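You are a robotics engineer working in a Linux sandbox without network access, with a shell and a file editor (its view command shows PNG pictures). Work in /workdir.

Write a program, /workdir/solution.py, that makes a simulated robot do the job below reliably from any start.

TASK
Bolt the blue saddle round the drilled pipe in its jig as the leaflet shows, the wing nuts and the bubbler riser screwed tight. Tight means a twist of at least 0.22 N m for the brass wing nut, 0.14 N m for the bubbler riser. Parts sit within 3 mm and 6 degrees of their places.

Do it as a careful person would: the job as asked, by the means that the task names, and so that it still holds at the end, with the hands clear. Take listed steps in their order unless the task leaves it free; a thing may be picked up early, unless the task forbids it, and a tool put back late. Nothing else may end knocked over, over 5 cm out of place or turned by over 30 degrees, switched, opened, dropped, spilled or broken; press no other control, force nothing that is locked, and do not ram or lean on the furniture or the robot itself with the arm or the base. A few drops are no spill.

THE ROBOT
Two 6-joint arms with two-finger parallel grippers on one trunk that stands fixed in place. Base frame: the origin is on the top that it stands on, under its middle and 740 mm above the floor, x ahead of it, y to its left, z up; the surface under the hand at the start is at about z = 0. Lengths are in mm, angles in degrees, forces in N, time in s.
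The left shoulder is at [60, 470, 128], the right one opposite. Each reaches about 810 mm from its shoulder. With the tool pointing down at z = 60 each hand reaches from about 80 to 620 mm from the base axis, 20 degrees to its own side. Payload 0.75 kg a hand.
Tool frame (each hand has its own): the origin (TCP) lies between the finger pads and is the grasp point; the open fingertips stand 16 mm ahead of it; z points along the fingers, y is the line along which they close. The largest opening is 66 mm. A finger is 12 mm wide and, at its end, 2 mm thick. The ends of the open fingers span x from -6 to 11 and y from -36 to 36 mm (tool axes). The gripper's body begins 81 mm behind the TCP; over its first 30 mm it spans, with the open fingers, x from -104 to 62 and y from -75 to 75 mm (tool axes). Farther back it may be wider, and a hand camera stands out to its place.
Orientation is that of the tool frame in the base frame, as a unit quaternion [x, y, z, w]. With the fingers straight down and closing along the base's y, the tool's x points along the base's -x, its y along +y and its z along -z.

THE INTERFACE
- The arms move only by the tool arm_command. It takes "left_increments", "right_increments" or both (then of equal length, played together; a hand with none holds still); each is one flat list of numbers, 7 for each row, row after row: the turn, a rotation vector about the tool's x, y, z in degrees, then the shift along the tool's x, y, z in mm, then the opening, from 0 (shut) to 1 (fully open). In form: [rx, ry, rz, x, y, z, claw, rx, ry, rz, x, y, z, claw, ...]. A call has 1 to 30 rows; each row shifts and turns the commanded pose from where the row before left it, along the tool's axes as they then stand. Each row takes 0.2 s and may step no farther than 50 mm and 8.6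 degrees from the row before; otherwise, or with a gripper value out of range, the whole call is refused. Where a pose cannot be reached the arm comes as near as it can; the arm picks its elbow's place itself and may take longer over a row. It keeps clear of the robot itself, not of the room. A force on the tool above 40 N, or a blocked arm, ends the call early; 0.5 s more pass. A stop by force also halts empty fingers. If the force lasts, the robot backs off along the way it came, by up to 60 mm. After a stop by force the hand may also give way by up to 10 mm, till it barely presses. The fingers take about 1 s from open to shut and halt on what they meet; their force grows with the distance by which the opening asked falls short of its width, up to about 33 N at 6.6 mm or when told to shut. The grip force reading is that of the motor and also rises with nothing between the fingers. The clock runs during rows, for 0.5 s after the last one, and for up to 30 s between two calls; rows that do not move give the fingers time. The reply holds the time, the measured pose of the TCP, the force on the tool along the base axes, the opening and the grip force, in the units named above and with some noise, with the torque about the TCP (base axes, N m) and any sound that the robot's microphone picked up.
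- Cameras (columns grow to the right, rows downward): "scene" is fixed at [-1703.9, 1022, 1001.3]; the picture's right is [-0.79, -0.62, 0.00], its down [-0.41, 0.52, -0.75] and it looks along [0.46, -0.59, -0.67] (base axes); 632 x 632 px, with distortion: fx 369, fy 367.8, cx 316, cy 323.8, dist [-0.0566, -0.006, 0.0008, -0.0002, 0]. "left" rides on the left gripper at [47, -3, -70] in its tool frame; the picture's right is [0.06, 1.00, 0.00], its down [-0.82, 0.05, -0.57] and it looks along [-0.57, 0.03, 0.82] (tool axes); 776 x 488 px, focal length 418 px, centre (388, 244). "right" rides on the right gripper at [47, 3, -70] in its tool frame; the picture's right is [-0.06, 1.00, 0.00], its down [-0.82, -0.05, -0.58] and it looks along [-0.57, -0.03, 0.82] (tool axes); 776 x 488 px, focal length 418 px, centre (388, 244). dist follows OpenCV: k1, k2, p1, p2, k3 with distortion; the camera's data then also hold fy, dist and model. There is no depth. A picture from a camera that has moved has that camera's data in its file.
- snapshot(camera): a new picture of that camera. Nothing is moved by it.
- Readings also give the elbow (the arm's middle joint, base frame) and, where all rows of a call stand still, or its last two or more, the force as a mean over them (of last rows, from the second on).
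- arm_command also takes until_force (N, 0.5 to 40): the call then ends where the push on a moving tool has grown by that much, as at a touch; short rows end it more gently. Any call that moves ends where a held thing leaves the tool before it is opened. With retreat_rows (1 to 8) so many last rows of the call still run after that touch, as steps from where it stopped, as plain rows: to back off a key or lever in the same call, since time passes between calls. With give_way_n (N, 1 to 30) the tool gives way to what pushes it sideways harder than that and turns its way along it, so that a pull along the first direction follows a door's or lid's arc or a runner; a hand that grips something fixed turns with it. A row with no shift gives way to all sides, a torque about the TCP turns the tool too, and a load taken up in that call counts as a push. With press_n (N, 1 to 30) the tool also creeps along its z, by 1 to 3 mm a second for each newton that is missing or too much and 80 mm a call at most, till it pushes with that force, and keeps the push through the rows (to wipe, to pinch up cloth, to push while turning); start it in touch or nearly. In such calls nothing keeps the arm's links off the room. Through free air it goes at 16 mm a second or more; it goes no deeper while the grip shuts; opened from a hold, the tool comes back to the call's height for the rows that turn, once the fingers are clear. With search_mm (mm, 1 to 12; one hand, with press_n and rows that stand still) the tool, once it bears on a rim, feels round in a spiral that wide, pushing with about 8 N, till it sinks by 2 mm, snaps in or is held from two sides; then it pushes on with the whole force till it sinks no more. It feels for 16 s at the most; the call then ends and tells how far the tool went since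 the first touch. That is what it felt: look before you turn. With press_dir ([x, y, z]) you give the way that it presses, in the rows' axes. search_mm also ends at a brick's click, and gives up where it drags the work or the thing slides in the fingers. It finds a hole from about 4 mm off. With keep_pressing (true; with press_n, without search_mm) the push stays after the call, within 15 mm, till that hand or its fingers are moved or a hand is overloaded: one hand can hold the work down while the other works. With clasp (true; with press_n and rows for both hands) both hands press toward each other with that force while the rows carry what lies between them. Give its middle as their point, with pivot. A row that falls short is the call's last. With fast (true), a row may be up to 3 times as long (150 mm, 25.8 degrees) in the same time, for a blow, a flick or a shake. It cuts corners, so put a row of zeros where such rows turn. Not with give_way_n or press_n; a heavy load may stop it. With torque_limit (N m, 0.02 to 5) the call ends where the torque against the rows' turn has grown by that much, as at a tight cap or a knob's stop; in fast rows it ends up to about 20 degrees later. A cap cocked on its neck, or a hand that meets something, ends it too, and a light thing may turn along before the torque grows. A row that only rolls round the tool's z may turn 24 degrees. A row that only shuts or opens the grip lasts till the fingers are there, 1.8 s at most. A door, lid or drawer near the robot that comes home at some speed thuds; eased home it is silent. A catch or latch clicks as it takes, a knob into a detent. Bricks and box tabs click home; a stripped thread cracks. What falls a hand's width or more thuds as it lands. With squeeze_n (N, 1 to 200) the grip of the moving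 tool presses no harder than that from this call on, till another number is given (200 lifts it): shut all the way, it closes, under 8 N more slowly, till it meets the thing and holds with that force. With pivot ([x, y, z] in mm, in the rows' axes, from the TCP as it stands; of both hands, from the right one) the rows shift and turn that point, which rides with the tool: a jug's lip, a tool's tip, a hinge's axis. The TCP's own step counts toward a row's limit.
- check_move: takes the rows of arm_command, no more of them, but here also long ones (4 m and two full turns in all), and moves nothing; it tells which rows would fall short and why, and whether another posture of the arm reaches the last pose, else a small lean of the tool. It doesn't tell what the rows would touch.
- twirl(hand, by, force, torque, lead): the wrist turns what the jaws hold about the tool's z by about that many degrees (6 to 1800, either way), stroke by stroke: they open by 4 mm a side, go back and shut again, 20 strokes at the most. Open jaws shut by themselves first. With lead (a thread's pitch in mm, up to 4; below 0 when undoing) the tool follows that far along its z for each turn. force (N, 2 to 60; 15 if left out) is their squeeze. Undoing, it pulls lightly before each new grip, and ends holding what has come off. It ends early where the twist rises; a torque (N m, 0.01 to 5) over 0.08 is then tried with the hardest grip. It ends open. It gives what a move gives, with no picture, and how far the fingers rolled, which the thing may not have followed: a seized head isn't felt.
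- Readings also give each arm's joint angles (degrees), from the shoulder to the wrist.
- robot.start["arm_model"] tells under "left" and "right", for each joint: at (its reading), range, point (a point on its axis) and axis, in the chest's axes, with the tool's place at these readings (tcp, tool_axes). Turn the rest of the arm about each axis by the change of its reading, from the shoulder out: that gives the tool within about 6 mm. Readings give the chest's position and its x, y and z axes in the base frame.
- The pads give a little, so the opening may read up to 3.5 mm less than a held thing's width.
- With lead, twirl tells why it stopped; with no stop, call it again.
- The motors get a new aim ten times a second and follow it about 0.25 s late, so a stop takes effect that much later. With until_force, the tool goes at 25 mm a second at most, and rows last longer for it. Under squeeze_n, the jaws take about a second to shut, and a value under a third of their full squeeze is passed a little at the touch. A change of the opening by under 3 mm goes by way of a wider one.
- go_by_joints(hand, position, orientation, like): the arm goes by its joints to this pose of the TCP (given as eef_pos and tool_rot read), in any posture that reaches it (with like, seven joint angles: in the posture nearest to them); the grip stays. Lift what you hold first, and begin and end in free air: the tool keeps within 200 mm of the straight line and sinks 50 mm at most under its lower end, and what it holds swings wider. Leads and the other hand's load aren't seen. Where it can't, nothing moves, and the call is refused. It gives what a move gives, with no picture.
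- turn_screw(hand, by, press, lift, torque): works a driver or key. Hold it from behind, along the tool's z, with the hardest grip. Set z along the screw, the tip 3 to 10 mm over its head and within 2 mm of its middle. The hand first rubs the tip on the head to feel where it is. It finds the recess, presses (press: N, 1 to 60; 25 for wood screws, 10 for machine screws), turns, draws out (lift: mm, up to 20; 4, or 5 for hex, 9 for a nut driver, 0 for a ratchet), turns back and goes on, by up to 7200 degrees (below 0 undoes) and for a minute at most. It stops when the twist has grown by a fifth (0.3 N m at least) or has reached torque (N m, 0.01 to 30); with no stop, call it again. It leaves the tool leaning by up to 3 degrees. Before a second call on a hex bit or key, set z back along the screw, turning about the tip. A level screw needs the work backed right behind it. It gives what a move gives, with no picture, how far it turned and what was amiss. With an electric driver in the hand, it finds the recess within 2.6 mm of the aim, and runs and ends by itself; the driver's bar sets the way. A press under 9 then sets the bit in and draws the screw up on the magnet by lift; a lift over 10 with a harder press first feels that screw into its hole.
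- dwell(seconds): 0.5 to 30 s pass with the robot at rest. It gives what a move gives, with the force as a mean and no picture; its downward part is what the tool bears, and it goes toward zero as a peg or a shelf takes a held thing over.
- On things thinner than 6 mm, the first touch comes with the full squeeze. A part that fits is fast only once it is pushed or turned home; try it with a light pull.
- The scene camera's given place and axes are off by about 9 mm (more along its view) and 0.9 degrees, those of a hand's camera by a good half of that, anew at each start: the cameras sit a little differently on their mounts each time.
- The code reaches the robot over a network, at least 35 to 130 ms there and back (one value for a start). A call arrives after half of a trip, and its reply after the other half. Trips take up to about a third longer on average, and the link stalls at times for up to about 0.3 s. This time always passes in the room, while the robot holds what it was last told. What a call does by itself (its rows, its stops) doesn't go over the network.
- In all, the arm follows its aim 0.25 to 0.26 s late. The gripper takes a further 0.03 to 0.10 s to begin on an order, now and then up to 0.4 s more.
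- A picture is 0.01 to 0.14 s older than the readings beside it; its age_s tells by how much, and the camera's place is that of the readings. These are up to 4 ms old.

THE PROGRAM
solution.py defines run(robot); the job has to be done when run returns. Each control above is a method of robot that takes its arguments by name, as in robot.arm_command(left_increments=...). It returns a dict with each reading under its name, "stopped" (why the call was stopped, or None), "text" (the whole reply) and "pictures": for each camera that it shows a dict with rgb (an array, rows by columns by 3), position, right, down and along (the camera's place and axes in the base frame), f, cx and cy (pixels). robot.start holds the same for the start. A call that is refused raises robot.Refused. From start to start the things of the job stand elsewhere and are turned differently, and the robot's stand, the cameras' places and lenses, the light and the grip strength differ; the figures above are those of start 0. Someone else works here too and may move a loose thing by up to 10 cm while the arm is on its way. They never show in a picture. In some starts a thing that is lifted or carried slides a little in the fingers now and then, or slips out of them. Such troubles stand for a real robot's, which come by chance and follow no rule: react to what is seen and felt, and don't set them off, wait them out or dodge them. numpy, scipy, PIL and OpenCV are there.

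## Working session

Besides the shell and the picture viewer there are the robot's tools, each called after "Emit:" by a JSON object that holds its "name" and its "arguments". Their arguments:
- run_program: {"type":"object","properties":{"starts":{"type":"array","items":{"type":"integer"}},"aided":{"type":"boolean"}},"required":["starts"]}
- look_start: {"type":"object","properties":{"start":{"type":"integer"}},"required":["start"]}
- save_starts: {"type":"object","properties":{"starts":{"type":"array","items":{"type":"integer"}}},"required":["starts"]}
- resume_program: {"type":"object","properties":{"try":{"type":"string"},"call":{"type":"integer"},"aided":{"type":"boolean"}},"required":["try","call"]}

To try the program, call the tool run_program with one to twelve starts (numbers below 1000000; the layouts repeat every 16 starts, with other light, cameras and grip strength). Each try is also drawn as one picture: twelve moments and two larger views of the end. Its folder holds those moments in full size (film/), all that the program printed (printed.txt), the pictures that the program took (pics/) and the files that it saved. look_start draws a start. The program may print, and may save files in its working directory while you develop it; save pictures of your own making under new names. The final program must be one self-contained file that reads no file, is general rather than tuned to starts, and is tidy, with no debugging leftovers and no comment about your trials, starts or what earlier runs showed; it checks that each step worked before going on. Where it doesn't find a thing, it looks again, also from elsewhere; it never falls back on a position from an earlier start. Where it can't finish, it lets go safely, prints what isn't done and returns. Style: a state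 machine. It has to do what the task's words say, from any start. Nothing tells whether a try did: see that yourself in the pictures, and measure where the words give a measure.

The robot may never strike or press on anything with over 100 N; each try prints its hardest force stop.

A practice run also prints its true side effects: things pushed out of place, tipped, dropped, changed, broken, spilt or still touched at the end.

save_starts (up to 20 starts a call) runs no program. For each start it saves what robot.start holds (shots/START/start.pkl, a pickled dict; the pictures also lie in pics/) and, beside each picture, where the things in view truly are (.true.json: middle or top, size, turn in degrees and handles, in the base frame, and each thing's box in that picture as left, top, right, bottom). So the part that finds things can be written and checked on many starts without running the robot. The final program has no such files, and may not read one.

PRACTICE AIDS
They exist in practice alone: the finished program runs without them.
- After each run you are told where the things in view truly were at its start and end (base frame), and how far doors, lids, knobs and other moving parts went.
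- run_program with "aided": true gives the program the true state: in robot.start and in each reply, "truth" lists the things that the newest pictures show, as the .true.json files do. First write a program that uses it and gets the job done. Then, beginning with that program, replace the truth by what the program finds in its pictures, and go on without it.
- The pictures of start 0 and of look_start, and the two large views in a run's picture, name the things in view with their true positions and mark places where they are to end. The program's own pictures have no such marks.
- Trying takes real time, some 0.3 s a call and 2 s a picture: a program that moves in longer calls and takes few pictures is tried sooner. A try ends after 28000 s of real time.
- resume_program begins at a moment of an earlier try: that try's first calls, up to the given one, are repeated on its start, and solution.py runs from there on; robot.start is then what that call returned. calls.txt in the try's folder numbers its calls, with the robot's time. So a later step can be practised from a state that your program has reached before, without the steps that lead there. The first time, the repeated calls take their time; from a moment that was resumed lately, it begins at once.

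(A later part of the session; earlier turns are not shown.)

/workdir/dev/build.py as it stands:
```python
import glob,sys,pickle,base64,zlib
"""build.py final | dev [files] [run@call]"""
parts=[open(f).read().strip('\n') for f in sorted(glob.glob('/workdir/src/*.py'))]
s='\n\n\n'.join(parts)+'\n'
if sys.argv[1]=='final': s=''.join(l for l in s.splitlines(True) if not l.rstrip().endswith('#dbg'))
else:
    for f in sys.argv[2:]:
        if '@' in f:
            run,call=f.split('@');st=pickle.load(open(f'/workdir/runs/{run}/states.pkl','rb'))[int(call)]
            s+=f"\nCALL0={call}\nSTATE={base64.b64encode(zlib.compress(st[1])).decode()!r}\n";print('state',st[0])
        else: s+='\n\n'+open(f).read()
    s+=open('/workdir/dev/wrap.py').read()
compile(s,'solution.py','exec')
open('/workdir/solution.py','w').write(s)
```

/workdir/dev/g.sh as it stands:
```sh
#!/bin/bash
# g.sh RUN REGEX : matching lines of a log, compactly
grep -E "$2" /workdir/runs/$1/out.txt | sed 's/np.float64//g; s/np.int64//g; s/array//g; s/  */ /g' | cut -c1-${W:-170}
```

```bash
cd /workdir; cat src/k_hand.py
```

```text
# ---------------------------------------------------------------- handling things

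HOPS = [(0, 0), (0, 0), (0.8, 0), (-0.8, 0), (0, 0.8), (0, -0.8), (1.4, 0), (-1.4, 0)]
WRIST_END, WRIST_FRICTION = 160.0, 0.1


class Gone(Trouble):
    """A part is not where it was thought to be."""

    def __init__(self, thing, reason):
        super().__init__(f"the {thing.kind.name} {reason}")
        self.thing = thing


class Hand:
    """The arm with its eye, what it knows of the bench, and what it holds."""

    def __init__(self, robot):
        self.robot, self.arm = robot, Arm(robot)
        self.calibration = Calibration(self.arm)
        self.jig = Thing(JIG, pose(300, -200))
        self.things = [Thing(TURRET, pose(*SHOULDER[:2])), Thing(MAST, pose())]
        self.load = self.grip = self.hold = None
        self.tried = []

    def others(self, thing=None):
        return [other for other in self.things if other is not thing and other is not self.load]

    def lose(self, thing, reason):
        self.things.remove(thing)
        return Gone(thing, reason)

    # ---- moving and looking

    def confirm(self, went=True):
        """After a move: the arm was not stopped, and the load is still between the fingers."""
        if self.load:
            self.load.pose = self.arm.tool @ self.hold
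            if self.arm.opening < max(0.5 * self.grip.width - 1.5, 0.8):
                load, self.load = self.load, None
                raise self.lose(load, "is not in the hand")
        if not went:
            raise Trouble("the arm was stopped")

    def travel(self, goal, claw=None):
        arm = self.arm
        solids = hand_solids(round(max(claw or 0, arm.opening))) + ([self.load.mesh.box.moved(self.hold)] if self.load else [])
        self.confirm(arm.follow(route(arm, Space(self.others()), goal, solids), claw, fast=True))
        arm.resync(arm.command)
        self.confirm()

    def move(self, *goals, **how):
        self.confirm(self.arm.move(*goals, **how))

    def look(self):
        """A picture; where it shows the jig, it also keeps the calibration fresh."""
        picture = self.arm.look()
        self.confirm()
        if norm(picture.camera[:2, 3] - self.jig.pose[:2, 3]) < 170:
            screens = [t.body(picture) for t in self.things if t.kind and norm(t.middle - self.jig.pose[:3, 3]) < 220]
            self.calibration.see_jig(picture, screens)
            self.move_jig()
        return picture

    def look_at(self, point, distance, count):
        """Pictures of a point from several sides."""
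        azimuth = np.degrees(np.arctan2(*(point[:2] - SHOULDER[:2])[::-1]))
        space, pictures = Space(self.others()), []
        for spin in (0, 70, -70, 140, -140, 35, -35):
            tools = [pose(*point, rz=azimuth) @ pose(ry=-pitch) @ viewpoint((0, 0, 0), distance, spin)
                     for pitch in range(-10, 41, 10)]
            tool, cost = cheapest(tools, lambda t: awkwardness(self.arm, t, t), lambda t: space.crowding(t, FULL_OPENING))
            if len(pictures) < count and cost < 15 and self.arm.allows(tool):
                with suppress(Barred):
                    self.travel(tool, FULL_OPENING)
                    pictures.append(self.look())
        return pictures

    def move_jig(self):
        """What is fitted goes with the jig."""
        self.jig.pose = self.calibration.jig
        for thing in self.things:
            if thing.seat is not None:
                thing.pose = self.jig.pose @ thing.seat

    # ---- taking and leaving

    def pick(self, thing, grip):
        """Take a thing up. Where there is room, the fingers come wide open, so that it is well seen."""
        arm, space, pictures = self.arm, Space(self.others(thing)), []
        self.tried.append(thing.pose @ grip.tool)
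        roomy = all(space.crowding(thing.pose @ grip.tool @ pose(z=-back), claw) < 8 for back, claw in ((35, 66), (16, 55)))
        self.travel(thing.pose @ grip.tool @ pose(z=-HOVER), FULL_OPENING if roomy else grip.opening)
        for back, claw in ((16, max(grip.opening, 45 * roomy)), (2, grip.opening)):
            pictures.append(self.look())
            lean = 1 if lean_of(thing.pose) < 1.5 else 4
            seen = refine(pictures, thing, (3, 3, 1, lean, lean, 8), self.others(thing), (8, 6, 4, 2.5, 1.5, 1, 1))
            print('  pick', back, roomy, round(seen.merit, 2), seen.last.round(2), gap(seen.pose, thing.pose))  #dbg
            if seen.merit < 0.35 or seen.last < 0.25:
                raise self.lose(thing, "is not where it was")
            thing.pose = seen.pose
            self.move(thing.pose @ grip.tool @ pose(z=-back), claw=claw, step=15)
        arm.line_up(grip.pad, apply(thing.pose, grip.point), 0, 0.9 if thing.kind.small else 1.5, 0.8, 8)
        if grip.depth < 4 and space.gaps(pose(z=-2.4) @ thing.pose @ grip.tool, hand_solids(grip.width)[:2]).min() < 0.5:
            arm.sink(2, grip.pad)
        print('  settled', gap(arm.tool, thing.pose @ grip.tool))  #dbg
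        arm.send([], 0, hold=2)
        print('  shut', arm.opening, arm.reply['right_finger_force'], gap(arm.tool, thing.pose @ grip.tool))  #dbg
        hold = inv(arm.tool) @ thing.pose @ grip.tool @ grip.hold
        overhung = self.jig.distance(thing.middle) < 5 and thing.middle[2] < POST_TOP - 5
        self.load, self.grip, self.hold = thing, grip, pose(y=-apply(hold, grip.point)[1]) @ hold
        self.confirm()
        self.move(arm.tool @ pose(z=-40) if overhung else pose(z=30) @ arm.tool, step=10)
        self.see_load(self.look(), (1.5, 0.3, 0.4, 1.5 + abs(grip.angles[3]) / 4, 3, 5))

    def see_load(self, picture, sigmas=(0.25, 0.2, 1.5, 1, 3, 3)):
        """Measure how the load sits between the fingers; it may have slid or swung."""
        kind, pad = self.load.kind, pose(*self.grip.pad)

        def fitted(hold, sigmas):
            return refine([picture], Thing(kind.mesh, picture.tool @ hold, kind), sigmas, (), (6, 4, 2.5, 1.5, 1, 1),
                          picture.tool @ pad)

        seen, to_camera = fitted(self.hold, sigmas), inv(self.arm.mount)
        if seen.merit < 0.5:
            shifts = grid(about(9, 0.7), [0], about(9, 0.7)) @ to_camera[:3, :3].T
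            ranking = []
            for angle in about(36, 6):
                swung = to_camera @ pad @ pose(ry=angle) @ inv(pad) @ self.hold
                ranking.append(Outline(picture, kind.mesh, swung, spacing=6).search([swung], shifts, 4))
            ranking.sort(key=lambda entry: -entry[1])
            other = max((fitted(self.arm.mount @ slid, (1.5, 0.3, 1.5, 1.5, 4, 5)) for slid, _ in ranking[:2]), key=lambda t: t.merit)
            print('  slid?', round(seen.merit, 2), round(other.merit, 2), gap(inv(picture.tool) @ other.pose, self.hold))  #dbg
            seen = other if other.merit > seen.merit + 0.08 else seen
        print('  load', round(seen.merit, 2), self.arm.opening, gap(inv(picture.tool) @ seen.pose, self.hold))  #dbg
        if seen.merit > 0.35:
            self.hold, self.load.pose = inv(picture.tool) @ seen.pose, seen.pose

    def let_go(self):
        """Open a little, draw back along the fingers, and open fully."""
        arm = self.arm
        self.load = None
        arm.send([], min(max(self.grip.width, arm.opening + 1) + 7, FULL_OPENING), hold=2)
        self.move(arm.tool @ pose(z=-25), step=8)
        self.move(raised(arm, arm.tool, 25), claw=FULL_OPENING, step=10, hold=1)

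    def set_down(self, spot):
        """Leave the load on a free spot of the table, as nearly upright as the grip allows."""
        def goal():
            place = choose_rest(self.arm, Space(self.others()), self.load.kind, spot, self.grip, self.hold)[0]
            if place is None:
                raise Trouble(f"the {self.load.kind.name} can't be set down as it is held")
            print('  rest', six(place), lean_of(place))  #dbg
            return place

        place, before = goal(), self.hold
        self.travel(pose(z=25) @ place @ inv(self.hold))
        self.see_load(self.look())
        if norm(gap(self.hold, before)) > 5:
            place = goal()
            self.travel(pose(z=25) @ place @ inv(self.hold))
        self.move(pose(z=4) @ place @ inv(self.hold), step=8)
        self.move(pose(z=-TOUCH) @ place @ inv(self.hold), step=2, learn=False)
        self.let_go()

    # ---- fitting a part

    def screens(self, part):
        """What may hide a fitted part. The outlet rocks, so it is not trusted to hide what lies on it."""
        return [t for t in self.things if t is not part and (t.kind is not OUTLETS or part.kind is BOLTS)]

    def measure(self, step, pictures, place=None, loosen=1.0):
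        """The step's part, fitted to the pictures. Only its hole tells how the pipe is rolled and how far along it lies."""
        part, screens, play = step.part, self.screens(step.part), loosen * step.play
        place = part.pose if place is None else place
        rim = apply(place, circle(7, PIPE_RADIUS, 12))
        if part.kind is PIPES and max(shown(picture, rim, part, screens).mean() for picture in pictures) < 0.7:
            play = play * [0.01, 1, 1, 0.01, 1, 1]
        return refine(pictures, Thing(part.mesh, place, part.kind), play, screens, (8, 6, 4, 2.5, 1.5, 1, 1),
                      place @ pose(*part.kind.middle))

    def update(self, step, seen, least):
        """Take over a measurement of a fitted part if it is good enough, and tell whether it was."""
        print('  seated', step.kind.name, round(seen.merit, 2), round(seen.support, 2), gap(seen.pose, step.part.pose), six(inv(self.jig.pose) @ seen.pose), truth(step.kind.name.split()[-1]))  #dbg
        if seen.merit > least:
            step.part.pose, step.part.seat = seen.pose, inv(self.jig.pose) @ seen.pose
        return seen.merit > least

    def inspect(self, step, picture):
        """Measure how the step's part sits; unless the picture shows that all is well, look from other sides too."""
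        if self.update(step, self.measure(step, [picture]), 0.45) and step.sits_well():
            return
        part = step.part
        pictures = [picture, *self.look_at(part.middle, 170, 2)]
        place = turned_to_hole(pictures, part) if part.kind is PIPES else part.pose
        spins = range(0, 180, 15) if part.kind is NUTS else (0,)
        guesses = [pose(z=z) @ place @ pose(rz=spin) for z, spin in grid(np.linspace(0, step.entry - step.height, 4), spins)]
        anyhow = part.kind.small and identify(pictures, part.kind, part.middle, 6, part.kind.tumbled, self.screens(part), 8)
        guesses += [anyhow.pose] if anyhow else []
        if not self.update(step, max((self.measure(step, pictures, g, 3) for g in guesses), key=lambda t: t.merit), 0.3):
            step.part = None
            raise self.lose(part, "is not in its place")

    def choose_place(self, step, grip, hold, space, most=3):
        """The pose at which a part that is held so is best let go, its height over the seat, and the cost.
        Where the fingers lack room, it is let go higher, by most at the most."""
        higher = max(step.release, 0) + np.arange(1, most + 1)
        for extra, release in enumerate([step.release, *higher[higher <= step.entry - 2]]):
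            seat = pose(z=max(release, 0)) @ self.jig.pose @ step.aim()
            goals = step.kind.twins(seat)
            if step.pitch:
                goals = [tool @ hold for tool in helix(self.arm, seat, hold, np.arange(-WRIST_END, 0, 15), 0)]
            goal, cost = choose_goal(self.arm, space, goals, grip, hold,
                                     lambda goal: bool(step.pitch) * (self.arm.joints(goal @ inv(hold))[5] + WRIST_END) / 30)
            if goal is not None:
                break
        return goal, release, cost + 0.4 * extra ** 2

    def choose_seat(self, step):
        """The seat in the jig's frame, turned as suits the load, and the height at which the fingers must let go."""
        goal, release, _ = self.choose_place(step, self.grip, self.hold, Space(self.others()), 6)
        if goal is None:
            raise Trouble(f"the {step.kind.name} can't be fitted as it is held")
        return pose(z=-max(release, 0)) @ inv(self.jig.pose) @ goal, release

    def over(self, seat, height):
        """The tool pose with the load at a height over a seat."""
        return pose(z=height) @ self.jig.pose @ seat @ inv(self.hold)

    def height_over(self, seat):
        return (self.arm.tool @ self.hold)[2, 3] - seat[2, 3]

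    def insert(self, step):
        """Bring the load over its seat and feel it in, trying a little to each side where it sticks."""
        seat, release = self.choose_seat(step)
        self.travel(self.over(seat, step.entry + 30))
        picture = self.look()
        self.see_load(picture)
        if step.base:
            self.update(step.base, self.measure(step.base, [picture]), 0.45)
        seat, release = self.choose_seat(step)
        if norm(gap(self.over(seat, 0), self.arm.tool)[3:]) > 12:
            self.travel(self.over(seat, step.entry + 30))
        gates = list(step.gates)
        for attempt, hop in enumerate(HOPS):
            ease = min(0.35 * attempt, 1.1) if step.pitch else 0
            while gates and self.pass_gate(seat, *gates[0], hop, release + ease):
                gates, hop = gates[1:], (0, 0)
            if not gates:
                if self.start_thread(step, self.load.pose) if step.pitch else self.lower_home(step, seat, release):
                    return
                gates, (seat, release) = list(step.gates), self.choose_seat(step)
        raise Trouble(f"the {step.kind.name} does not go in")

    def pass_gate(self, seat, entry, base, hop, release):
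        """Centre the load just over a gate and lower it. Tells whether it went through."""
        arm = self.arm
        self.move(self.over(seat, entry + 5), step=8)
        self.see_load(self.look())
        self.move(self.over(seat, entry + 2.5), step=8)
        point, shift = self.hold[:3, 3], np.clip(base.mouth() - seat[:2, 3], -1.2, 1.2) if base else 0
        arm.line_up(point, apply(self.jig.pose, seat[:3, 3] + [*np.add(shift, hop), entry]), 2, 0.4)
        self.confirm()
        print('  gate', entry, hop, shift, 'jig', self.calibration.support, gap(arm.tool @ self.hold, self.jig.pose @ seat))  #dbg
        for depth in (3.5, 4.5):
            self.confirm(arm.sink(self.height_over(seat) - max(entry - depth, release), point))
            print('      at', gap(arm.tool @ self.hold, self.jig.pose @ seat), arm.reply['right_wrist_force'])  #dbg
            if self.height_over(seat) < max(entry - 2.5, release + 1.2):
                return True
        return False

    def lower_home(self, step, seat, release):
        """Lower the load the rest of the way. Tells whether it got there."""
        for level in np.arange(release + 4, self.height_over(seat) - 3, 6)[::-1]:
            self.move(self.over(seat, level), step=2, learn=False)
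            print('      at', gap(self.arm.tool @ self.hold, self.jig.pose @ seat), self.arm.reply['right_wrist_force'])  #dbg
            if self.height_over(seat) > level + 5:
                return False
        for _ in range(2):
            if self.height_over(seat) > max(release, 0) + 1.2:
                self.confirm(self.arm.sink(self.height_over(seat) - release, self.hold[:3, 3]))
                print('      at', gap(self.arm.tool @ self.hold, self.jig.pose @ seat), self.arm.reply['right_wrist_force'])  #dbg
        self.see_load(self.look())
        return self.height_over(seat) < max(release, 0) + 3 and lean_of(self.load.pose) < 8 + 2 * step.play[3]

    def true_pipe(self, step, covered):
        """If the pipe has rolled, or is too far along to be covered, put it right by its end. Tells whether it had to."""
        arm, pipe, space = self.arm, step.part, Space(self.others(step.part))
        axes = self.jig.pose @ step.seat
        grips = [Grip(Handle((x, 0, 0), 2 * PIPE_RADIUS, (4,)), 4, yaw) for x in (-57, 57) for yaw in ALONG]
        grip = cheapest(grips, lambda g: arm.strain(axes @ g.tool) + space.crowding(axes @ g.tool, g.opening))[0]
        if not grip:
            raise Trouble("the pipe's ends can't be reached")
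        tool = axes @ grip.tool
        self.travel(viewpoint(apply(axes, grip.point), 150, yaw_of(tool @ DOWN)), FULL_OPENING)
        picture = self.look()
        seen = refine([picture], Thing(PIPE, axes, PIPES), (1, 1, 0.5, 0.01, 0.5, 0.5), self.others(pipe), centre=axes)
        roll, along = roll_by_print(picture, seen.pose) or 0.0, pipe.seat[1, 3]
        shift = 0.0 if covered or abs(along) < 1.5 else -along
        print('  roll', roll, along, round(seen.merit, 2), truth('pipe'))  #dbg
        if abs(roll) < 4 and not shift:
            return False
        self.travel(tool @ pose(z=-HOVER))
        self.move(tool, claw=grip.opening, step=12)
        arm.send([], 0, hold=2)
        before = inv(axes) @ arm.tool
        self.move(axes @ pose(shift, rx=-roll) @ before, swing=2, learn=False)
        along += (inv(axes) @ arm.tool @ inv(before))[0, 3]
        print('  along', along)  #dbg
        self.grip = grip
        self.let_go()
        pipe.seat = pose(y=along, rz=yaw_of(pipe.seat) - yaw_of(step.seat)) @ step.seat
        return True

    # ---- threads

    def drive(self, step, axis, hold, height, end, torque, fast=False):
        """Turn a part inward, until the wrist stands at end or the torque is met. Tells whether it went all the way."""
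        start = self.arm.q[5]
        wrists = steps_to(start, end, 24 if fast else 8.2)
        poses = helix(self.arm, axis, hold, wrists, height - step.pitch * (wrists - start) / 360)
        went = self.arm.follow(poses, learn=False, torque_limit=torque, fast=fast)
        print('    drive', went, round(height, 1), round(self.arm.q[5], 1), self.arm.reply['right_wrist_torque'], self.arm.reply['right_wrist_force'], gap(self.arm.tool @ hold, axis)[:3], self.arm.opening, truth(step.kind.name))  #dbg
        self.confirm(went or "torque" in str(self.arm.reply["stopped"]))
        return went

    def start_thread(self, step, place):
        """Grip the part anew as it stands on its thread, press it on and give it a turn. If it binds, turn it back."""
        arm, axis = self.arm, self.jig.pose @ step.aim()
        self.grip = Grip(step.handle, step.handle.depths[0])
        self.hold, before = self.grip.hold, arm.q[5]
        wrist = arm.joints(frame(axis[:3, 3], pose(rz=yaw_of(place))) @ self.grip.tool)[5]
        wrist = before + wrap(wrist - before, step.kind.period or 1)
        arm.send([], self.grip.width + 5, hold=1)
        self.move(helix(arm, axis, self.hold, [wrist], step.release)[0], step=3, swing=4)
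        self.confirm(arm.send([], 0, hold=1))
        print('    regrip', arm.opening, gap(arm.tool @ self.hold, axis), truth(step.kind.name))  #dbg
        if self.drive(step, axis, self.hold, step.release - 3.5, WRIST_END, 0.15):
            return True
        wrists = steps_to(arm.q[5], -WRIST_END - 5, 16)
        self.confirm(arm.follow(helix(arm, axis, self.hold, wrists, np.linspace(0, 2, len(wrists)) + step.release),
                                learn=False, fast=True))
        return False

    def twist_home(self, step, axis, hold, height):
        """Turn on by small steps until the wrist bears well over the twist that is asked, or more than that twist
        for so long that the fingers must be slipping. Tells whether it did."""
        arm, twists = self.arm, []
        for wrist in np.arange(arm.q[5] + 4, WRIST_END + 10, 4):
            self.confirm(arm.follow(helix(arm, axis, hold, [wrist], height), hold=2, learn=False))
            twists.append(arm.reply["right_wrist_torque"][2] - WRIST_FRICTION)
            print('    twist', round(wrist, 1), round(arm.q[5], 1), arm.reply['right_wrist_torque'], arm.opening, arm.reply['right_finger_force'])  #dbg
            if twists[-1] > 1.5 * step.twist + 0.04 or len(twists) >= 12 and np.mean(twists[-12:]) > step.twist:
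                return True
        return False

    def wind_nut(self, step):
        """Push a wing nut round by some half turns, with the fingers as a fork between its wings.
        Tells how far it turned and whether its twist was met."""
        arm, nut = self.arm, step.part
        fork, gap_width, play, lift, end = inv(pose(z=14.5) @ DOWN @ pose(-3, 0, -FINGERTIP)), 16, 43, 13, 125

        def over(wrists, heights):
            return helix(arm, self.jig.pose @ step.aim(), fork, wrists, heights)

        def between_wings():
            return wrap(arm.joints(pose(*nut.pose[:3, 3], rz=yaw_of(nut.pose)) @ inv(fork))[5] + 75, 180) - 75

        expected = step.height
        self.travel(over([between_wings()], expected + 24)[0], 34)
        self.inspect(step, self.look())
        height, start = step.height, between_wings()
        self.move(over([start], height + lift + 2)[0], claw=gap_width, hold=1)
        if height > max(expected + 2, step.release - 1.5):
            self.start_thread(step, nut.pose)
            nut.seat = inv(self.jig.pose) @ arm.tool @ self.hold
            self.let_go()
            raise Trouble("the wing nut had not taken its thread")
        way_in, turned = [], 0
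        for _ in range(int(np.clip(round(2 * height / step.pitch), 2, 5))):
            self.confirm(arm.follow(way_in + over(start, height + np.array([5, 0])), learn=False, fast=True))
            if (arm.tool @ fork)[2, 3] > step.seat[2, 3] + height + 5:
                raise Trouble("the fingers did not get between the wings")
            axis = self.jig.pose @ step.aim()
            firm = (not self.drive(step, axis, fork, height, end, step.twist, fast=height > 2)
                    and self.twist_home(step, axis, fork, height - 0.5))
            wrist, astray = arm.q[5], norm(gap(arm.tool @ fork, axis)[:2]) > 3.5
            turned += wrist - play - start
            height -= step.pitch * (wrist - play - start) / 360
            nut.seat = inv(self.jig.pose) @ over([wrist - play], height)[0] @ fork
            self.move_jig()
            way_out = over(wrist - np.array([20, 30, 35, 35]), height + np.array([0, 7, lift, lift]))
            if wrist < end - 5 or firm or astray:
                arm.follow(way_out[:1], gap_width + 3, learn=False)
                break
            start = wrist - play - 180
            way_in = way_out + over([*steps_to(wrist - 35, start, 24), start], height + lift)
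        self.confirm(arm.follow(way_out + [pose(z=12) @ way_out[-1]], learn=False, fast=True))
        return turned, firm

    def wind_riser(self, step):
        """Screw the riser in by its head, gripping it anew for each turn.
        Tells how far the hand turned until the twist rose, and whether the twist was met."""
        arm, grip = self.arm, Grip(step.handle, step.handle.depths[0])
        hold = grip.hold

        def over(wrists, heights):
            return helix(arm, self.jig.pose @ step.aim(), hold, wrists, heights)

        self.travel(over([-WRIST_END], step.height + HOVER)[0], FULL_OPENING)
        self.inspect(step, self.look())
        height, turned = step.height, 0
        self.move(over([-WRIST_END], height)[0], claw=grip.opening, step=12)
        for _ in range(int(np.clip(round(height / step.pitch) + 2, 2, 4))):
            arm.send([], 0, hold=1)
            axis = self.jig.pose @ step.aim()
            free = self.drive(step, axis, hold, height - 1, WRIST_END, step.twist, fast=height > 6)
            turned += arm.q[5] + WRIST_END
            height -= step.pitch * (arm.q[5] + WRIST_END) / 360
            firm = not free and self.twist_home(step, axis, hold, height - 1)
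            step.part.seat[2, 3] = step.seat[2, 3] + height
            arm.send([], grip.opening, hold=1)
            if firm:
                break
            self.confirm(arm.follow(over(steps_to(arm.q[5], -WRIST_END, 24), height), learn=False, fast=True))
        self.move_jig()
        self.move(pose(z=HOVER) @ arm.tool, step=12)
        arm.resync()
        return turned, firm
```

```bash
cd /workdir; python3 dev/mock.py 020_start3 42 | tail -3; python3 dev/build.py dev dev/drop.py; python3 - <<'EOF'
import ast;ast.parse(open('/workdir/solution.py').read());print('ok')
EOF
```

```text
>> finish None 609.6
Done: the saddle is bolted round the pipe; the wing nuts and the riser are tight.
334 92 10.707573413848877
ok
```

Emit:
{"name": "run_program", "arguments": {"starts": [49,35,38,39,58,43], "aided": true}}

```text
start 49: the program ran to its end; ended at 1333 s after 898 calls; force stops 0; side effects: none; picture: runs/030_start49/film.png
truly, at the start (base frame, mm): lower saddle half middle [136.0, -19.0, 10.0], turned -175.0 degrees; drilled pipe middle [414.0, -262.0, 25.0], turned -110.0 degrees; saddle outlet middle [393.0, -480.0, 22.0], turned -105.0 degrees; brass wing nut middle [309.0, -370.0, 12.0], turned 51.0 degrees; bubbler riser middle [178.0, -307.0, 44.0], turned 5.0 degrees; torn diaphragm middle [440.0, 330.0, 16.0], turned -90.0 degrees; green valve bonnet middle [350.0, 650.0, 29.0], turned -90.0 degrees; valve leaflet middle [629.0, 460.0, 133.0], turned -90.0 degrees; tray middle [380.0, 225.0, 12.0], turned -90.0 degrees; pipe rest middle [413.0, -261.0, 11.0], turned -110.0 degrees; test gauge middle [245.0, -600.0, 44.0], turned -90.0 degrees; saddle leaflet middle [610.0, -227.0, 133.0], turned -93.0 degrees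; pump parts board middle [160.0, -600.0, 10.0], turned -90.0 degrees; washer board middle [203.0, 118.0, 8.0], turned -95.0 degrees
truly, at the end (base frame, mm): drilled pipe middle [300.0, -191.0, 49.0], turned -90.0 degrees; saddle outlet middle [300.0, -190.0, 72.0], turned -90.0 degrees; saddle bolt middle [260.0, -190.0, 51.0], turned -37.0 degrees; saddle washer middle [260.0, -190.0, 56.0], turned 165.0 degrees; saddle bolt middle [340.0, -190.0, 52.0], turned -100.0 degrees; saddle washer middle [340.0, -189.0, 56.0], turned 37.0 degrees; brass wing nut middle [340.0, -190.0, 69.0], turned -37.0 degrees; brass wing nut middle [260.0, -190.0, 69.0], turned -117.0 degrees; bubbler riser middle [300.0, -191.0, 131.0], turned -7.0 degrees; torn diaphragm middle [440.0, 330.0, 16.0], turned -90.0 degrees; green valve bonnet middle [350.0, 650.0, 29.0], turned -90.0 degrees; valve leaflet middle [629.0, 460.0, 133.0], turned -90.0 degrees; tray middle [380.0, 225.0, 12.0], turned -90.0 degrees; pipe rest middle [413.0, -261.0, 11.0], turned -110.0 degrees; saddle leaflet middle [610.0, -227.0, 133.0], turned -93.0 degrees; washer board middle [203.0, 118.0, 8.0], turned -95.0 degrees
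>> finish None 1329.8
Done: the saddle is bolted round the pipe; the wing nuts and the riser are tight.
 cpu 241

start 35: the program ran to its end; ended at 1489 s after 1061 calls; force stops 0; side effects: none; picture: runs/030_start35/film.png
truly, at the start (base frame, mm): lower saddle half middle [181.0, -78.0, 10.0], turned -146.0 degrees; drilled pipe middle [429.0, -213.0, 25.0], turned -90.0 degrees; orange grommet middle [271.0, -34.0, 11.0], turned 157.0 degrees; saddle outlet middle [471.0, -483.0, 22.0], turned 173.0 degrees; saddle bolt middle [380.0, -56.0, 15.0], turned -34.0 degrees; saddle washer middle [309.0, 78.0, 17.0], turned -98.0 degrees; saddle washer middle [364.0, 71.0, 17.0], turned -98.0 degrees; brass wing nut middle [425.0, -370.0, 12.0], turned -131.0 degrees; brass wing nut middle [326.0, -433.0, 12.0], turned -179.0 degrees; bubbler riser middle [154.0, -176.0, 44.0], turned 144.0 degrees; washer board middle [364.0, 71.0, 8.0], turned -98.0 degrees; new diaphragm middle [270.0, 245.0, 16.0], turned -90.0 degrees; tray middle [380.0, 225.0, 12.0], turned -90.0 degrees; saddle leaflet middle [595.0, -53.0, 133.0], turned -83.0 degrees; pipe rest middle [428.0, -213.0, 11.0], turned -90.0 degrees; test gauge middle [245.0, -600.0, 44.0], turned -90.0 degrees
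truly, at the end (base frame, mm): lower saddle half middle [299.0, -189.0, 36.0], turned -90.0 degrees; drilled pipe middle [299.0, -190.0, 48.0], turned -90.0 degrees; orange grommet middle [299.0, -189.0, 67.0], turned -162.0 degrees; saddle outlet middle [299.0, -189.0, 72.0], turned -90.0 degrees; saddle bolt middle [260.0, -190.0, 51.0], turned -150.0 degrees; saddle washer middle [260.0, -189.0, 56.0], turned 72.0 degrees; saddle bolt middle [340.0, -190.0, 51.0], turned -93.0 degrees; saddle washer middle [340.0, -190.0, 56.0], turned 92.0 degrees; brass wing nut middle [340.0, -190.0, 74.0], turned 73.0 degrees; brass wing nut middle [260.0, -190.0, 74.0], turned 84.0 degrees; bubbler riser middle [299.0, -189.0, 131.0], turned -54.0 degrees; valve leaflet middle [629.0, 460.0, 133.0], turned -90.0 degrees; torn diaphragm middle [440.0, 330.0, 16.0], turned -90.0 degrees; green valve bonnet middle [350.0, 650.0, 29.0], turned -90.0 degrees; pipe rest middle [431.0, -212.0, 11.0], turned -91.0 degrees; tray middle [380.0, 225.0, 12.0], turned -90.0 degrees
>> finish None 1485.6
Done: the saddle is bolted round the pipe; the wing nuts and the riser are tight.
 cpu 329

start 38: the program ran to its end; ended at 585 s after 326 calls; force stops 0; side effects: none; picture: runs/030_start38/film.png
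truly, at the start (base frame, mm): lower saddle half middle [188.0, 27.0, 10.0], turned -164.0 degrees; drilled pipe middle [406.0, -179.0, 25.0], turned -99.0 degrees; saddle outlet middle [449.0, -410.0, 22.0], turned -152.0 degrees; brass wing nut middle [238.0, -478.0, 12.0], turned 63.0 degrees; bubbler riser middle [211.0, -418.0, 44.0], turned -61.0 degrees; valve leaflet middle [629.0, 460.0, 133.0], turned -90.0 degrees; torn diaphragm middle [440.0, 330.0, 16.0], turned -90.0 degrees; green valve bonnet middle [350.0, 650.0, 29.0], turned -90.0 degrees; test gauge middle [245.0, -600.0, 44.0], turned -90.0 degrees; tray middle [380.0, 225.0, 12.0], turned -90.0 degrees; pump parts board middle [160.0, -600.0, 10.0], turned -90.0 degrees; new diaphragm middle [270.0, 245.0, 16.0], turned -90.0 degrees; pipe rest middle [405.0, -179.0, 11.0], turned -99.0 degrees; saddle leaflet middle [624.0, -267.0, 133.0], turned -91.0 degrees
truly, at the end (base frame, mm): lower saddle half middle [301.0, -190.0, 36.0], turned 90.0 degrees; drilled pipe middle [301.0, -191.0, 48.0], turned -90.0 degrees; orange grommet middle [274.0, -206.0, 56.0], turned 43.0 degrees; saddle outlet middle [449.0, -410.0, 22.0], turned -152.0 degrees; saddle bolt middle [341.0, -190.0, 51.0], turned -90.0 degrees; saddle bolt middle [261.0, -190.0, 51.0], turned -90.0 degrees; pipe rest middle [406.0, -178.0, 11.0], turned -99.0 degrees; valve leaflet middle [629.0, 460.0, 133.0], turned -90.0 degrees; torn diaphragm middle [440.0, 330.0, 16.0], turned -90.0 degrees; green valve bonnet middle [350.0, 650.0, 29.0], turned -90.0 degrees; tray middle [380.0, 225.0, 12.0], turned -90.0 degrees; new diaphragm middle [270.0, 245.0, 16.0], turned -90.0 degrees; saddle leaflet middle [624.0,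 -267.0, 133.0], turned -91.0 degrees; pump parts board middle [160.0, -600.0, 10.0], turned -90.0 degrees; washer board middle [421.0, 68.0, 8.0], turned -111.0 degrees
>> give_up grommet 581.4
Not done: grommet, saddle outlet, washer, washer, wing nut, wing nut, bubbler riser - the arm was stopped
 cpu 197

start 39: the program ran to its end; ended at 1165 s after 764 calls; force stops 0; side effects: none; picture: runs/030_start39/film.png
truly, at the start (base frame, mm): lower saddle half middle [87.0, -248.0, 10.0], turned 23.0 degrees; drilled pipe middle [393.0, -198.0, 25.0], turned -91.0 degrees; saddle outlet middle [204.0, -435.0, 22.0], turned -122.0 degrees; saddle bolt middle [326.0, -80.0, 15.0], turned -86.0 degrees; brass wing nut middle [307.0, -425.0, 12.0], turned 136.0 degrees; brass wing nut middle [264.0, -598.0, 12.0], turned 64.0 degrees; bubbler riser middle [323.0, -316.0, 44.0], turned 13.0 degrees; valve leaflet middle [579.0, 410.0, 133.0], turned -90.0 degrees; green valve bonnet middle [300.0, 600.0, 29.0], turned -90.0 degrees; torn diaphragm middle [390.0, 280.0, 16.0], turned -90.0 degrees; saddle leaflet middle [568.0, -362.0, 133.0], turned -88.0 degrees; pipe rest middle [392.0, -198.0, 11.0], turned -91.0 degrees; test gauge middle [195.0, -650.0, 44.0], turned -90.0 degrees; tray middle [330.0, 175.0, 12.0], turned -90.0 degrees; new diaphragm middle [220.0, 195.0, 16.0], turned -90.0 degrees; pump parts board middle [110.0, -650.0, 10.0], turned -90.0 degrees
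truly, at the end (base frame, mm): drilled pipe middle [250.0, -241.0, 48.0], turned -91.0 degrees; saddle outlet middle [250.0, -240.0, 72.0], turned 89.0 degrees; saddle bolt middle [210.0, -240.0, 51.0], turned -92.0 degrees; saddle washer middle [210.0, -240.0, 56.0], turned -168.0 degrees; brass wing nut middle [210.0, -240.0, 74.0], turned 88.0 degrees; bubbler riser middle [250.0, -240.0, 127.0], turned -171.0 degrees; valve leaflet middle [579.0, 410.0, 133.0], turned -90.0 degrees; green valve bonnet middle [300.0, 600.0, 29.0], turned -90.0 degrees; pipe rest middle [392.0, -198.0, 11.0], turned -91.0 degrees; torn diaphragm middle [390.0, 280.0, 16.0], turned -90.0 degrees; washer board middle [306.0, 15.0, 8.0], turned -55.0 degrees; saddle leaflet middle [568.0, -362.0, 133.0], turned -88.0 degrees; tray middle [330.0, 175.0, 12.0], turned -90.0 degrees; new diaphragm middle [220.0, 195.0, 16.0], turned -90.0 degrees
>> finish None 1164.0
Done: the saddle is bolted round the pipe; the wing nuts and the riser are tight.
 cpu 246

start 58: the program ran to its end; ended at 1590 s after 979 calls; force stops 0; side effects: none; picture: runs/030_start58/film.png
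truly, at the start (base frame, mm): lower saddle half middle [188.0, -115.0, 10.0], turned -67.0 degrees; drilled pipe middle [426.0, -352.0, 25.0], turned -85.0 degrees; saddle outlet middle [186.0, -487.0, 22.0], turned -1.0 degrees; bubbler riser middle [201.0, -301.0, 44.0], turned -89.0 degrees; green valve bonnet middle [350.0, 550.0, 29.0], turned -90.0 degrees; pipe rest middle [425.0, -352.0, 11.0], turned -85.0 degrees; valve leaflet middle [629.0, 360.0, 133.0], turned -90.0 degrees; saddle leaflet middle [601.0, -302.0, 133.0], turned -88.0 degrees; torn diaphragm middle [440.0, 230.0, 16.0], turned -90.0 degrees; test gauge middle [245.0, -700.0, 44.0], turned -90.0 degrees; pump parts board middle [160.0, -700.0, 10.0], turned -90.0 degrees; tray middle [380.0, 125.0, 12.0], turned -90.0 degrees; new diaphragm middle [270.0, 145.0, 16.0], turned -90.0 degrees
truly, at the end (base frame, mm): lower saddle half middle [301.0, -290.0, 36.0], turned -90.0 degrees; drilled pipe middle [301.0, -290.0, 48.0], turned -90.0 degrees; orange grommet middle [321.0, -232.0, 29.0], turned -162.0 degrees; saddle outlet middle [186.0, -487.0, 22.0], turned -1.0 degrees; saddle bolt middle [260.0, -290.0, 51.0], turned -90.0 degrees; saddle bolt middle [340.0, -290.0, 51.0], turned -30.0 degrees; brass wing nut middle [291.0, -512.0, 12.0], turned -97.0 degrees; bubbler riser middle [201.0, -301.0, 44.0], turned -89.0 degrees; green valve bonnet middle [350.0, 550.0, 29.0], turned -90.0 degrees; pipe rest middle [425.0, -352.0, 11.0], turned -85.0 degrees; valve leaflet middle [629.0, 360.0, 133.0], turned -90.0 degrees; washer board middle [298.0, -8.0, 8.0], turned -90.0 degrees; torn diaphragm middle [440.0, 230.0, 16.0], turned -90.0 degrees; saddle leaflet middle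 [601.0, -302.0, 133.0], turned -88.0 degrees; tray middle [380.0, 125.0, 12.0], turned -90.0 degrees; new diaphragm middle [270.0, 145.0, 16.0], turned -90.0 degrees
>> give_up grommet 1583.5
Not done: grommet, saddle outlet, washer, washer, wing nut, wing nut, bubbler riser - no grommet is to be seen
 cpu 451

start 43: the program ran to its end; ended at 1141 s after 728 calls; force stops 0; side effects: none; picture: runs/030_start43/film.png
truly, at the start (base frame, mm): lower saddle half middle [102.0, 51.0, 10.0], turned 15.0 degrees; drilled pipe middle [418.0, -273.0, 25.0], turned -88.0 degrees; saddle outlet middle [381.0, -448.0, 22.0], turned -39.0 degrees; brass wing nut middle [316.0, -355.0, 12.0], turned -40.0 degrees; bubbler riser middle [165.0, -327.0, 44.0], turned -85.0 degrees; valve leaflet middle [629.0, 460.0, 133.0], turned -90.0 degrees; torn diaphragm middle [440.0, 330.0, 16.0], turned -90.0 degrees; pipe rest middle [417.0, -273.0, 11.0], turned -88.0 degrees; green valve bonnet middle [350.0, 650.0, 29.0], turned -90.0 degrees; test gauge middle [245.0, -600.0, 44.0], turned -90.0 degrees; saddle leaflet middle [580.0, -241.0, 133.0], turned -93.0 degrees; tray middle [380.0, 225.0, 12.0], turned -90.0 degrees; new diaphragm middle [270.0, 245.0, 16.0], turned -90.0 degrees; pump parts board middle [160.0, -600.0, 10.0], turned -90.0 degrees
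truly, at the end (base frame, mm): drilled pipe middle [300.0, -190.0, 48.0], turned -90.0 degrees; saddle outlet middle [299.0, -190.0, 72.0], turned 90.0 degrees; saddle bolt middle [260.0, -190.0, 51.0], turned -150.0 degrees; brass wing nut middle [260.0, -190.0, 74.0], turned 85.0 degrees; bubbler riser middle [298.0, -190.0, 127.0], turned 129.0 degrees; valve leaflet middle [629.0, 460.0, 133.0], turned -90.0 degrees; torn diaphragm middle [440.0, 330.0, 16.0], turned -90.0 degrees; green valve bonnet middle [350.0, 650.0, 29.0], turned -90.0 degrees; pipe rest middle [417.0, -273.0, 11.0], turned -88.0 degrees; saddle leaflet middle [580.0, -241.0, 133.0], turned -93.0 degrees; tray middle [380.0, 225.0, 12.0], turned -90.0 degrees; new diaphragm middle [270.0, 245.0, 16.0], turned -90.0 degrees; washer board middle [402.0, 93.0, 8.0], turned -95.0 degrees
>> finish None 1139.5
Done: the saddle is bolted round the pipe; the wing nuts and the riser are tight.
 cpu 297
```

```bash
cd /workdir; for s in 49 35 38 39 58 43; do echo "#### $s"; W=170 dev/g.sh 030_start$s "TESTDROP|TROUBLE|SKIP|CRASH|^\{|wound" ; done
```

```text
#### 49
{'bubbler riser': 1, 'grommet': 1}
TESTDROP grommet 6 10 [ 287.69 -158.71 130.74]
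TROUBLE the grommet is not in the hand
TROUBLE the grommet is not in the hand
 wound 825 False 3.7 [([340.0, -190.0, 74.0], -109.0, 0, [63.0, 86.0]), ([260.0, -190.0, 71.0], 157.0, 0, [60.0, 83.0])] [([300.0, -190.0, 36.0], 90.0, 0, [26.0, 46.0])] 
 wound 828 False 3.7 [([340.0, -190.0, 71.0], 147.0, 0, [60.0, 83.0]), ([260.0, -190.0, 71.0], 157.0, 0, [60.0, 83.0])] [([300.0, -190.0, 36.0], 90.0, 0, [26.0, 46.0])] [
 wound 904 False 1.0 [([340.0, -190.0, 68.0], -33.0, 0, [57.0, 80.0]), ([260.0, -190.0, 71.0], 157.0, 0, [60.0, 83.0])] [([300.0, -190.0, 36.0], 90.0, 0, [26.0, 46.0])] [
 wound 904 False 0.6 [([260.0, -190.0, 68.0], -24.0, 0, [57.0, 80.0])] [([300.0, -190.0, 36.0], 90.0, 0, [26.0, 46.0])] [([300.0, -191.0, 48.0], -90.0, 1, [31.0, 65.0])] 
 wound 406 False -0.7 [([339.0, -190.0, 72.0], 9.0, 2, [59.0, 84.0])] [([300.0, -190.0, 38.0], 90.0, 3, [26.0, 51.0])] [([300.0, -191.0, 50.0], -90.0, 3, [31.0, 69.0])] [
 wound 42 True 1.8 [([259.0, -189.0, 69.0], -59.0, 2, [57.0, 81.0])] [([300.0, -190.0, 38.0], 90.0, 3, [26.0, 51.0])] [([300.0, -190.0, 50.0], -90.0, 3, [30.0, 70.0])] [(
 wound 266 False 2.7 [([322.0, -188.0, 101.0], -17.0, 22, [83.0, 118.0])] [([297.0, -190.0, 56.0], 90.0, 22, [26.0, 87.0])] [([293.0, -190.0, 67.0], -90.0, 23, [42.0, 93.
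 wound 8 True -0.6 [([340.0, -190.0, 68.0], -19.0, 0, [56.0, 80.0]), ([260.0, -190.0, 69.0], -58.0, 0, [57.0, 81.0])] [([300.0, -190.0, 36.0], 90.0, 0, [26.0, 47.0])] [([
 wound 112 True 0.8 [([339.0, -190.0, 72.0], -15.0, 2, [59.0, 84.0]), ([259.0, -191.0, 69.0], -114.0, 2, [57.0, 81.0])] [([300.0, -190.0, 38.0], 90.0, 3, [26.0, 51.0])] [
 wound 8 True 0.9 [([339.0, -190.0, 71.0], -15.0, 2, [59.0, 84.0]), ([259.0, -190.0, 69.0], -117.0, 2, [57.0, 81.0])] [([300.0, -190.0, 38.0], 90.0, 2, [26.0, 51.0])] [([
 wound 32 True 2.4 [([339.0, -189.0, 71.0], -38.0, 2, [59.0, 84.0]), ([259.0, -189.0, 69.0], -117.0, 2, [57.0, 81.0])] [([300.0, -190.0, 38.0], 90.0, 3, [26.0, 51.0])] [(
TESTDROP bubbler riser 10 16 [ 264.18 -216.86 205.96]
TROUBLE the bubbler riser is not in the hand
SKIP
#### 35
{'bolt': 1, 'grommet': 1}
TESTDROP bolt 8 14 [ 356.3 -140.27 137.88]
TROUBLE the bolt is not in the hand
TROUBLE the arm was stopped
TESTDROP grommet 9 11 [ 296.58 -176.87 128.47]
TROUBLE the grommet sits badly
TROUBLE the grommet does not go in
TROUBLE the grommet does not go in
TROUBLE the washer is not where it was
SKIP
SKIP
SKIP
#### 38
{'grommet': 1, 'bolt': 1}
TESTDROP bolt 9 14 [ 364. -191.34 135.18]
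TROUBLE the bolt is not in the hand
TESTDROP grommet 6 9 [ 304.03 -198.66 128.85]
TROUBLE the grommet is not in its place
TROUBLE the grommet is not in the hand
TROUBLE the arm was stopped
TROUBLE the arm was stopped
TROUBLE the arm was stopped
TROUBLE the arm was stopped
TROUBLE the arm was stopped
TROUBLE the arm was stopped
TROUBLE the arm was stopped
TROUBLE the arm was stopped
TROUBLE the arm was stopped
TROUBLE the arm was stopped
TROUBLE the arm was stopped
#### 39
{'grommet': 1, 'washer': 1}
TESTDROP grommet 9 17 [ 233.64 -100.95 148.78]
TROUBLE the grommet is not in the hand
TROUBLE the saddle outlet does not go in
TROUBLE the saddle outlet is not where it was
TESTDROP washer 13 15 [ 277.29 -232.66 122.43]
TROUBLE the washer is not in its place
SKIP
SKIP
 wound 752 True 1.3 [([290.0, -240.0, 74.0], -104.0, 0, [63.0, 86.0]), ([210.0, -240.0, 74.0], 87.0, 0, [63.0, 86.0])] [([250.0, -240.0, 36.0], -91.0, 0, [26.0, 46.0])] [
 wound 3 True 2.1 [([290.0, -240.0, 74.0], -103.0, 0, [63.0, 86.0]), ([210.0, -240.0, 74.0], 88.0, 0, [63.0, 86.0])] [([250.0, -240.0, 36.0], -91.0, 0, [26.0, 46.0])] [([
#### 58
{'grommet': 1, 'washer': 1}
TESTDROP grommet 8 11 [ 306.11 -281.58 128.84]
TROUBLE the grommet is not in its place
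TROUBLE the grommet can't be gripped where it lies
TROUBLE the grommet can't be gripped where it lies
TROUBLE the grommet can't be gripped where it lies
TROUBLE the grommet can't be gripped where it lies
TROUBLE the grommet can't be gripped where it lies
TROUBLE no grommet is to be seen
TROUBLE the grommet can't be gripped where it lies
TROUBLE no grommet is to be seen
TROUBLE no grommet is to be seen
TROUBLE no grommet is to be seen
TROUBLE no grommet is to be seen
TROUBLE no grommet is to be seen
TROUBLE no grommet is to be seen
#### 43
{'wing nut': 1, 'bubbler riser': 1}
TESTDROP wing nut 15 18 [ 336.15 -190.95 138.23]
TROUBLE the wing nut is not in its place
TROUBLE the washer sits badly
SKIP
SKIP
TESTDROP bubbler riser 8 17 [ 230.77 -257.88 205.59]
TROUBLE the bubbler riser is not in the hand
 wound 758 True 1.8 [([260.0, -190.0, 74.0], 85.0, 0, [63.0, 86.0])] [([300.0, -190.0, 36.0], -90.0, 0, [26.0, 46.0])] [([300.0, -190.0, 48.0], -90.0, 3, [30.0, 65.0])] [
 wound 3 True 1.7 [([260.0, -190.0, 74.0], 85.0, 0, [63.0, 86.0])] [([300.0, -190.0, 36.0], -90.0, 0, [26.0, 46.0])] [([300.0, -190.0, 48.0], -90.0, 3, [30.0, 66.0])] [([
```

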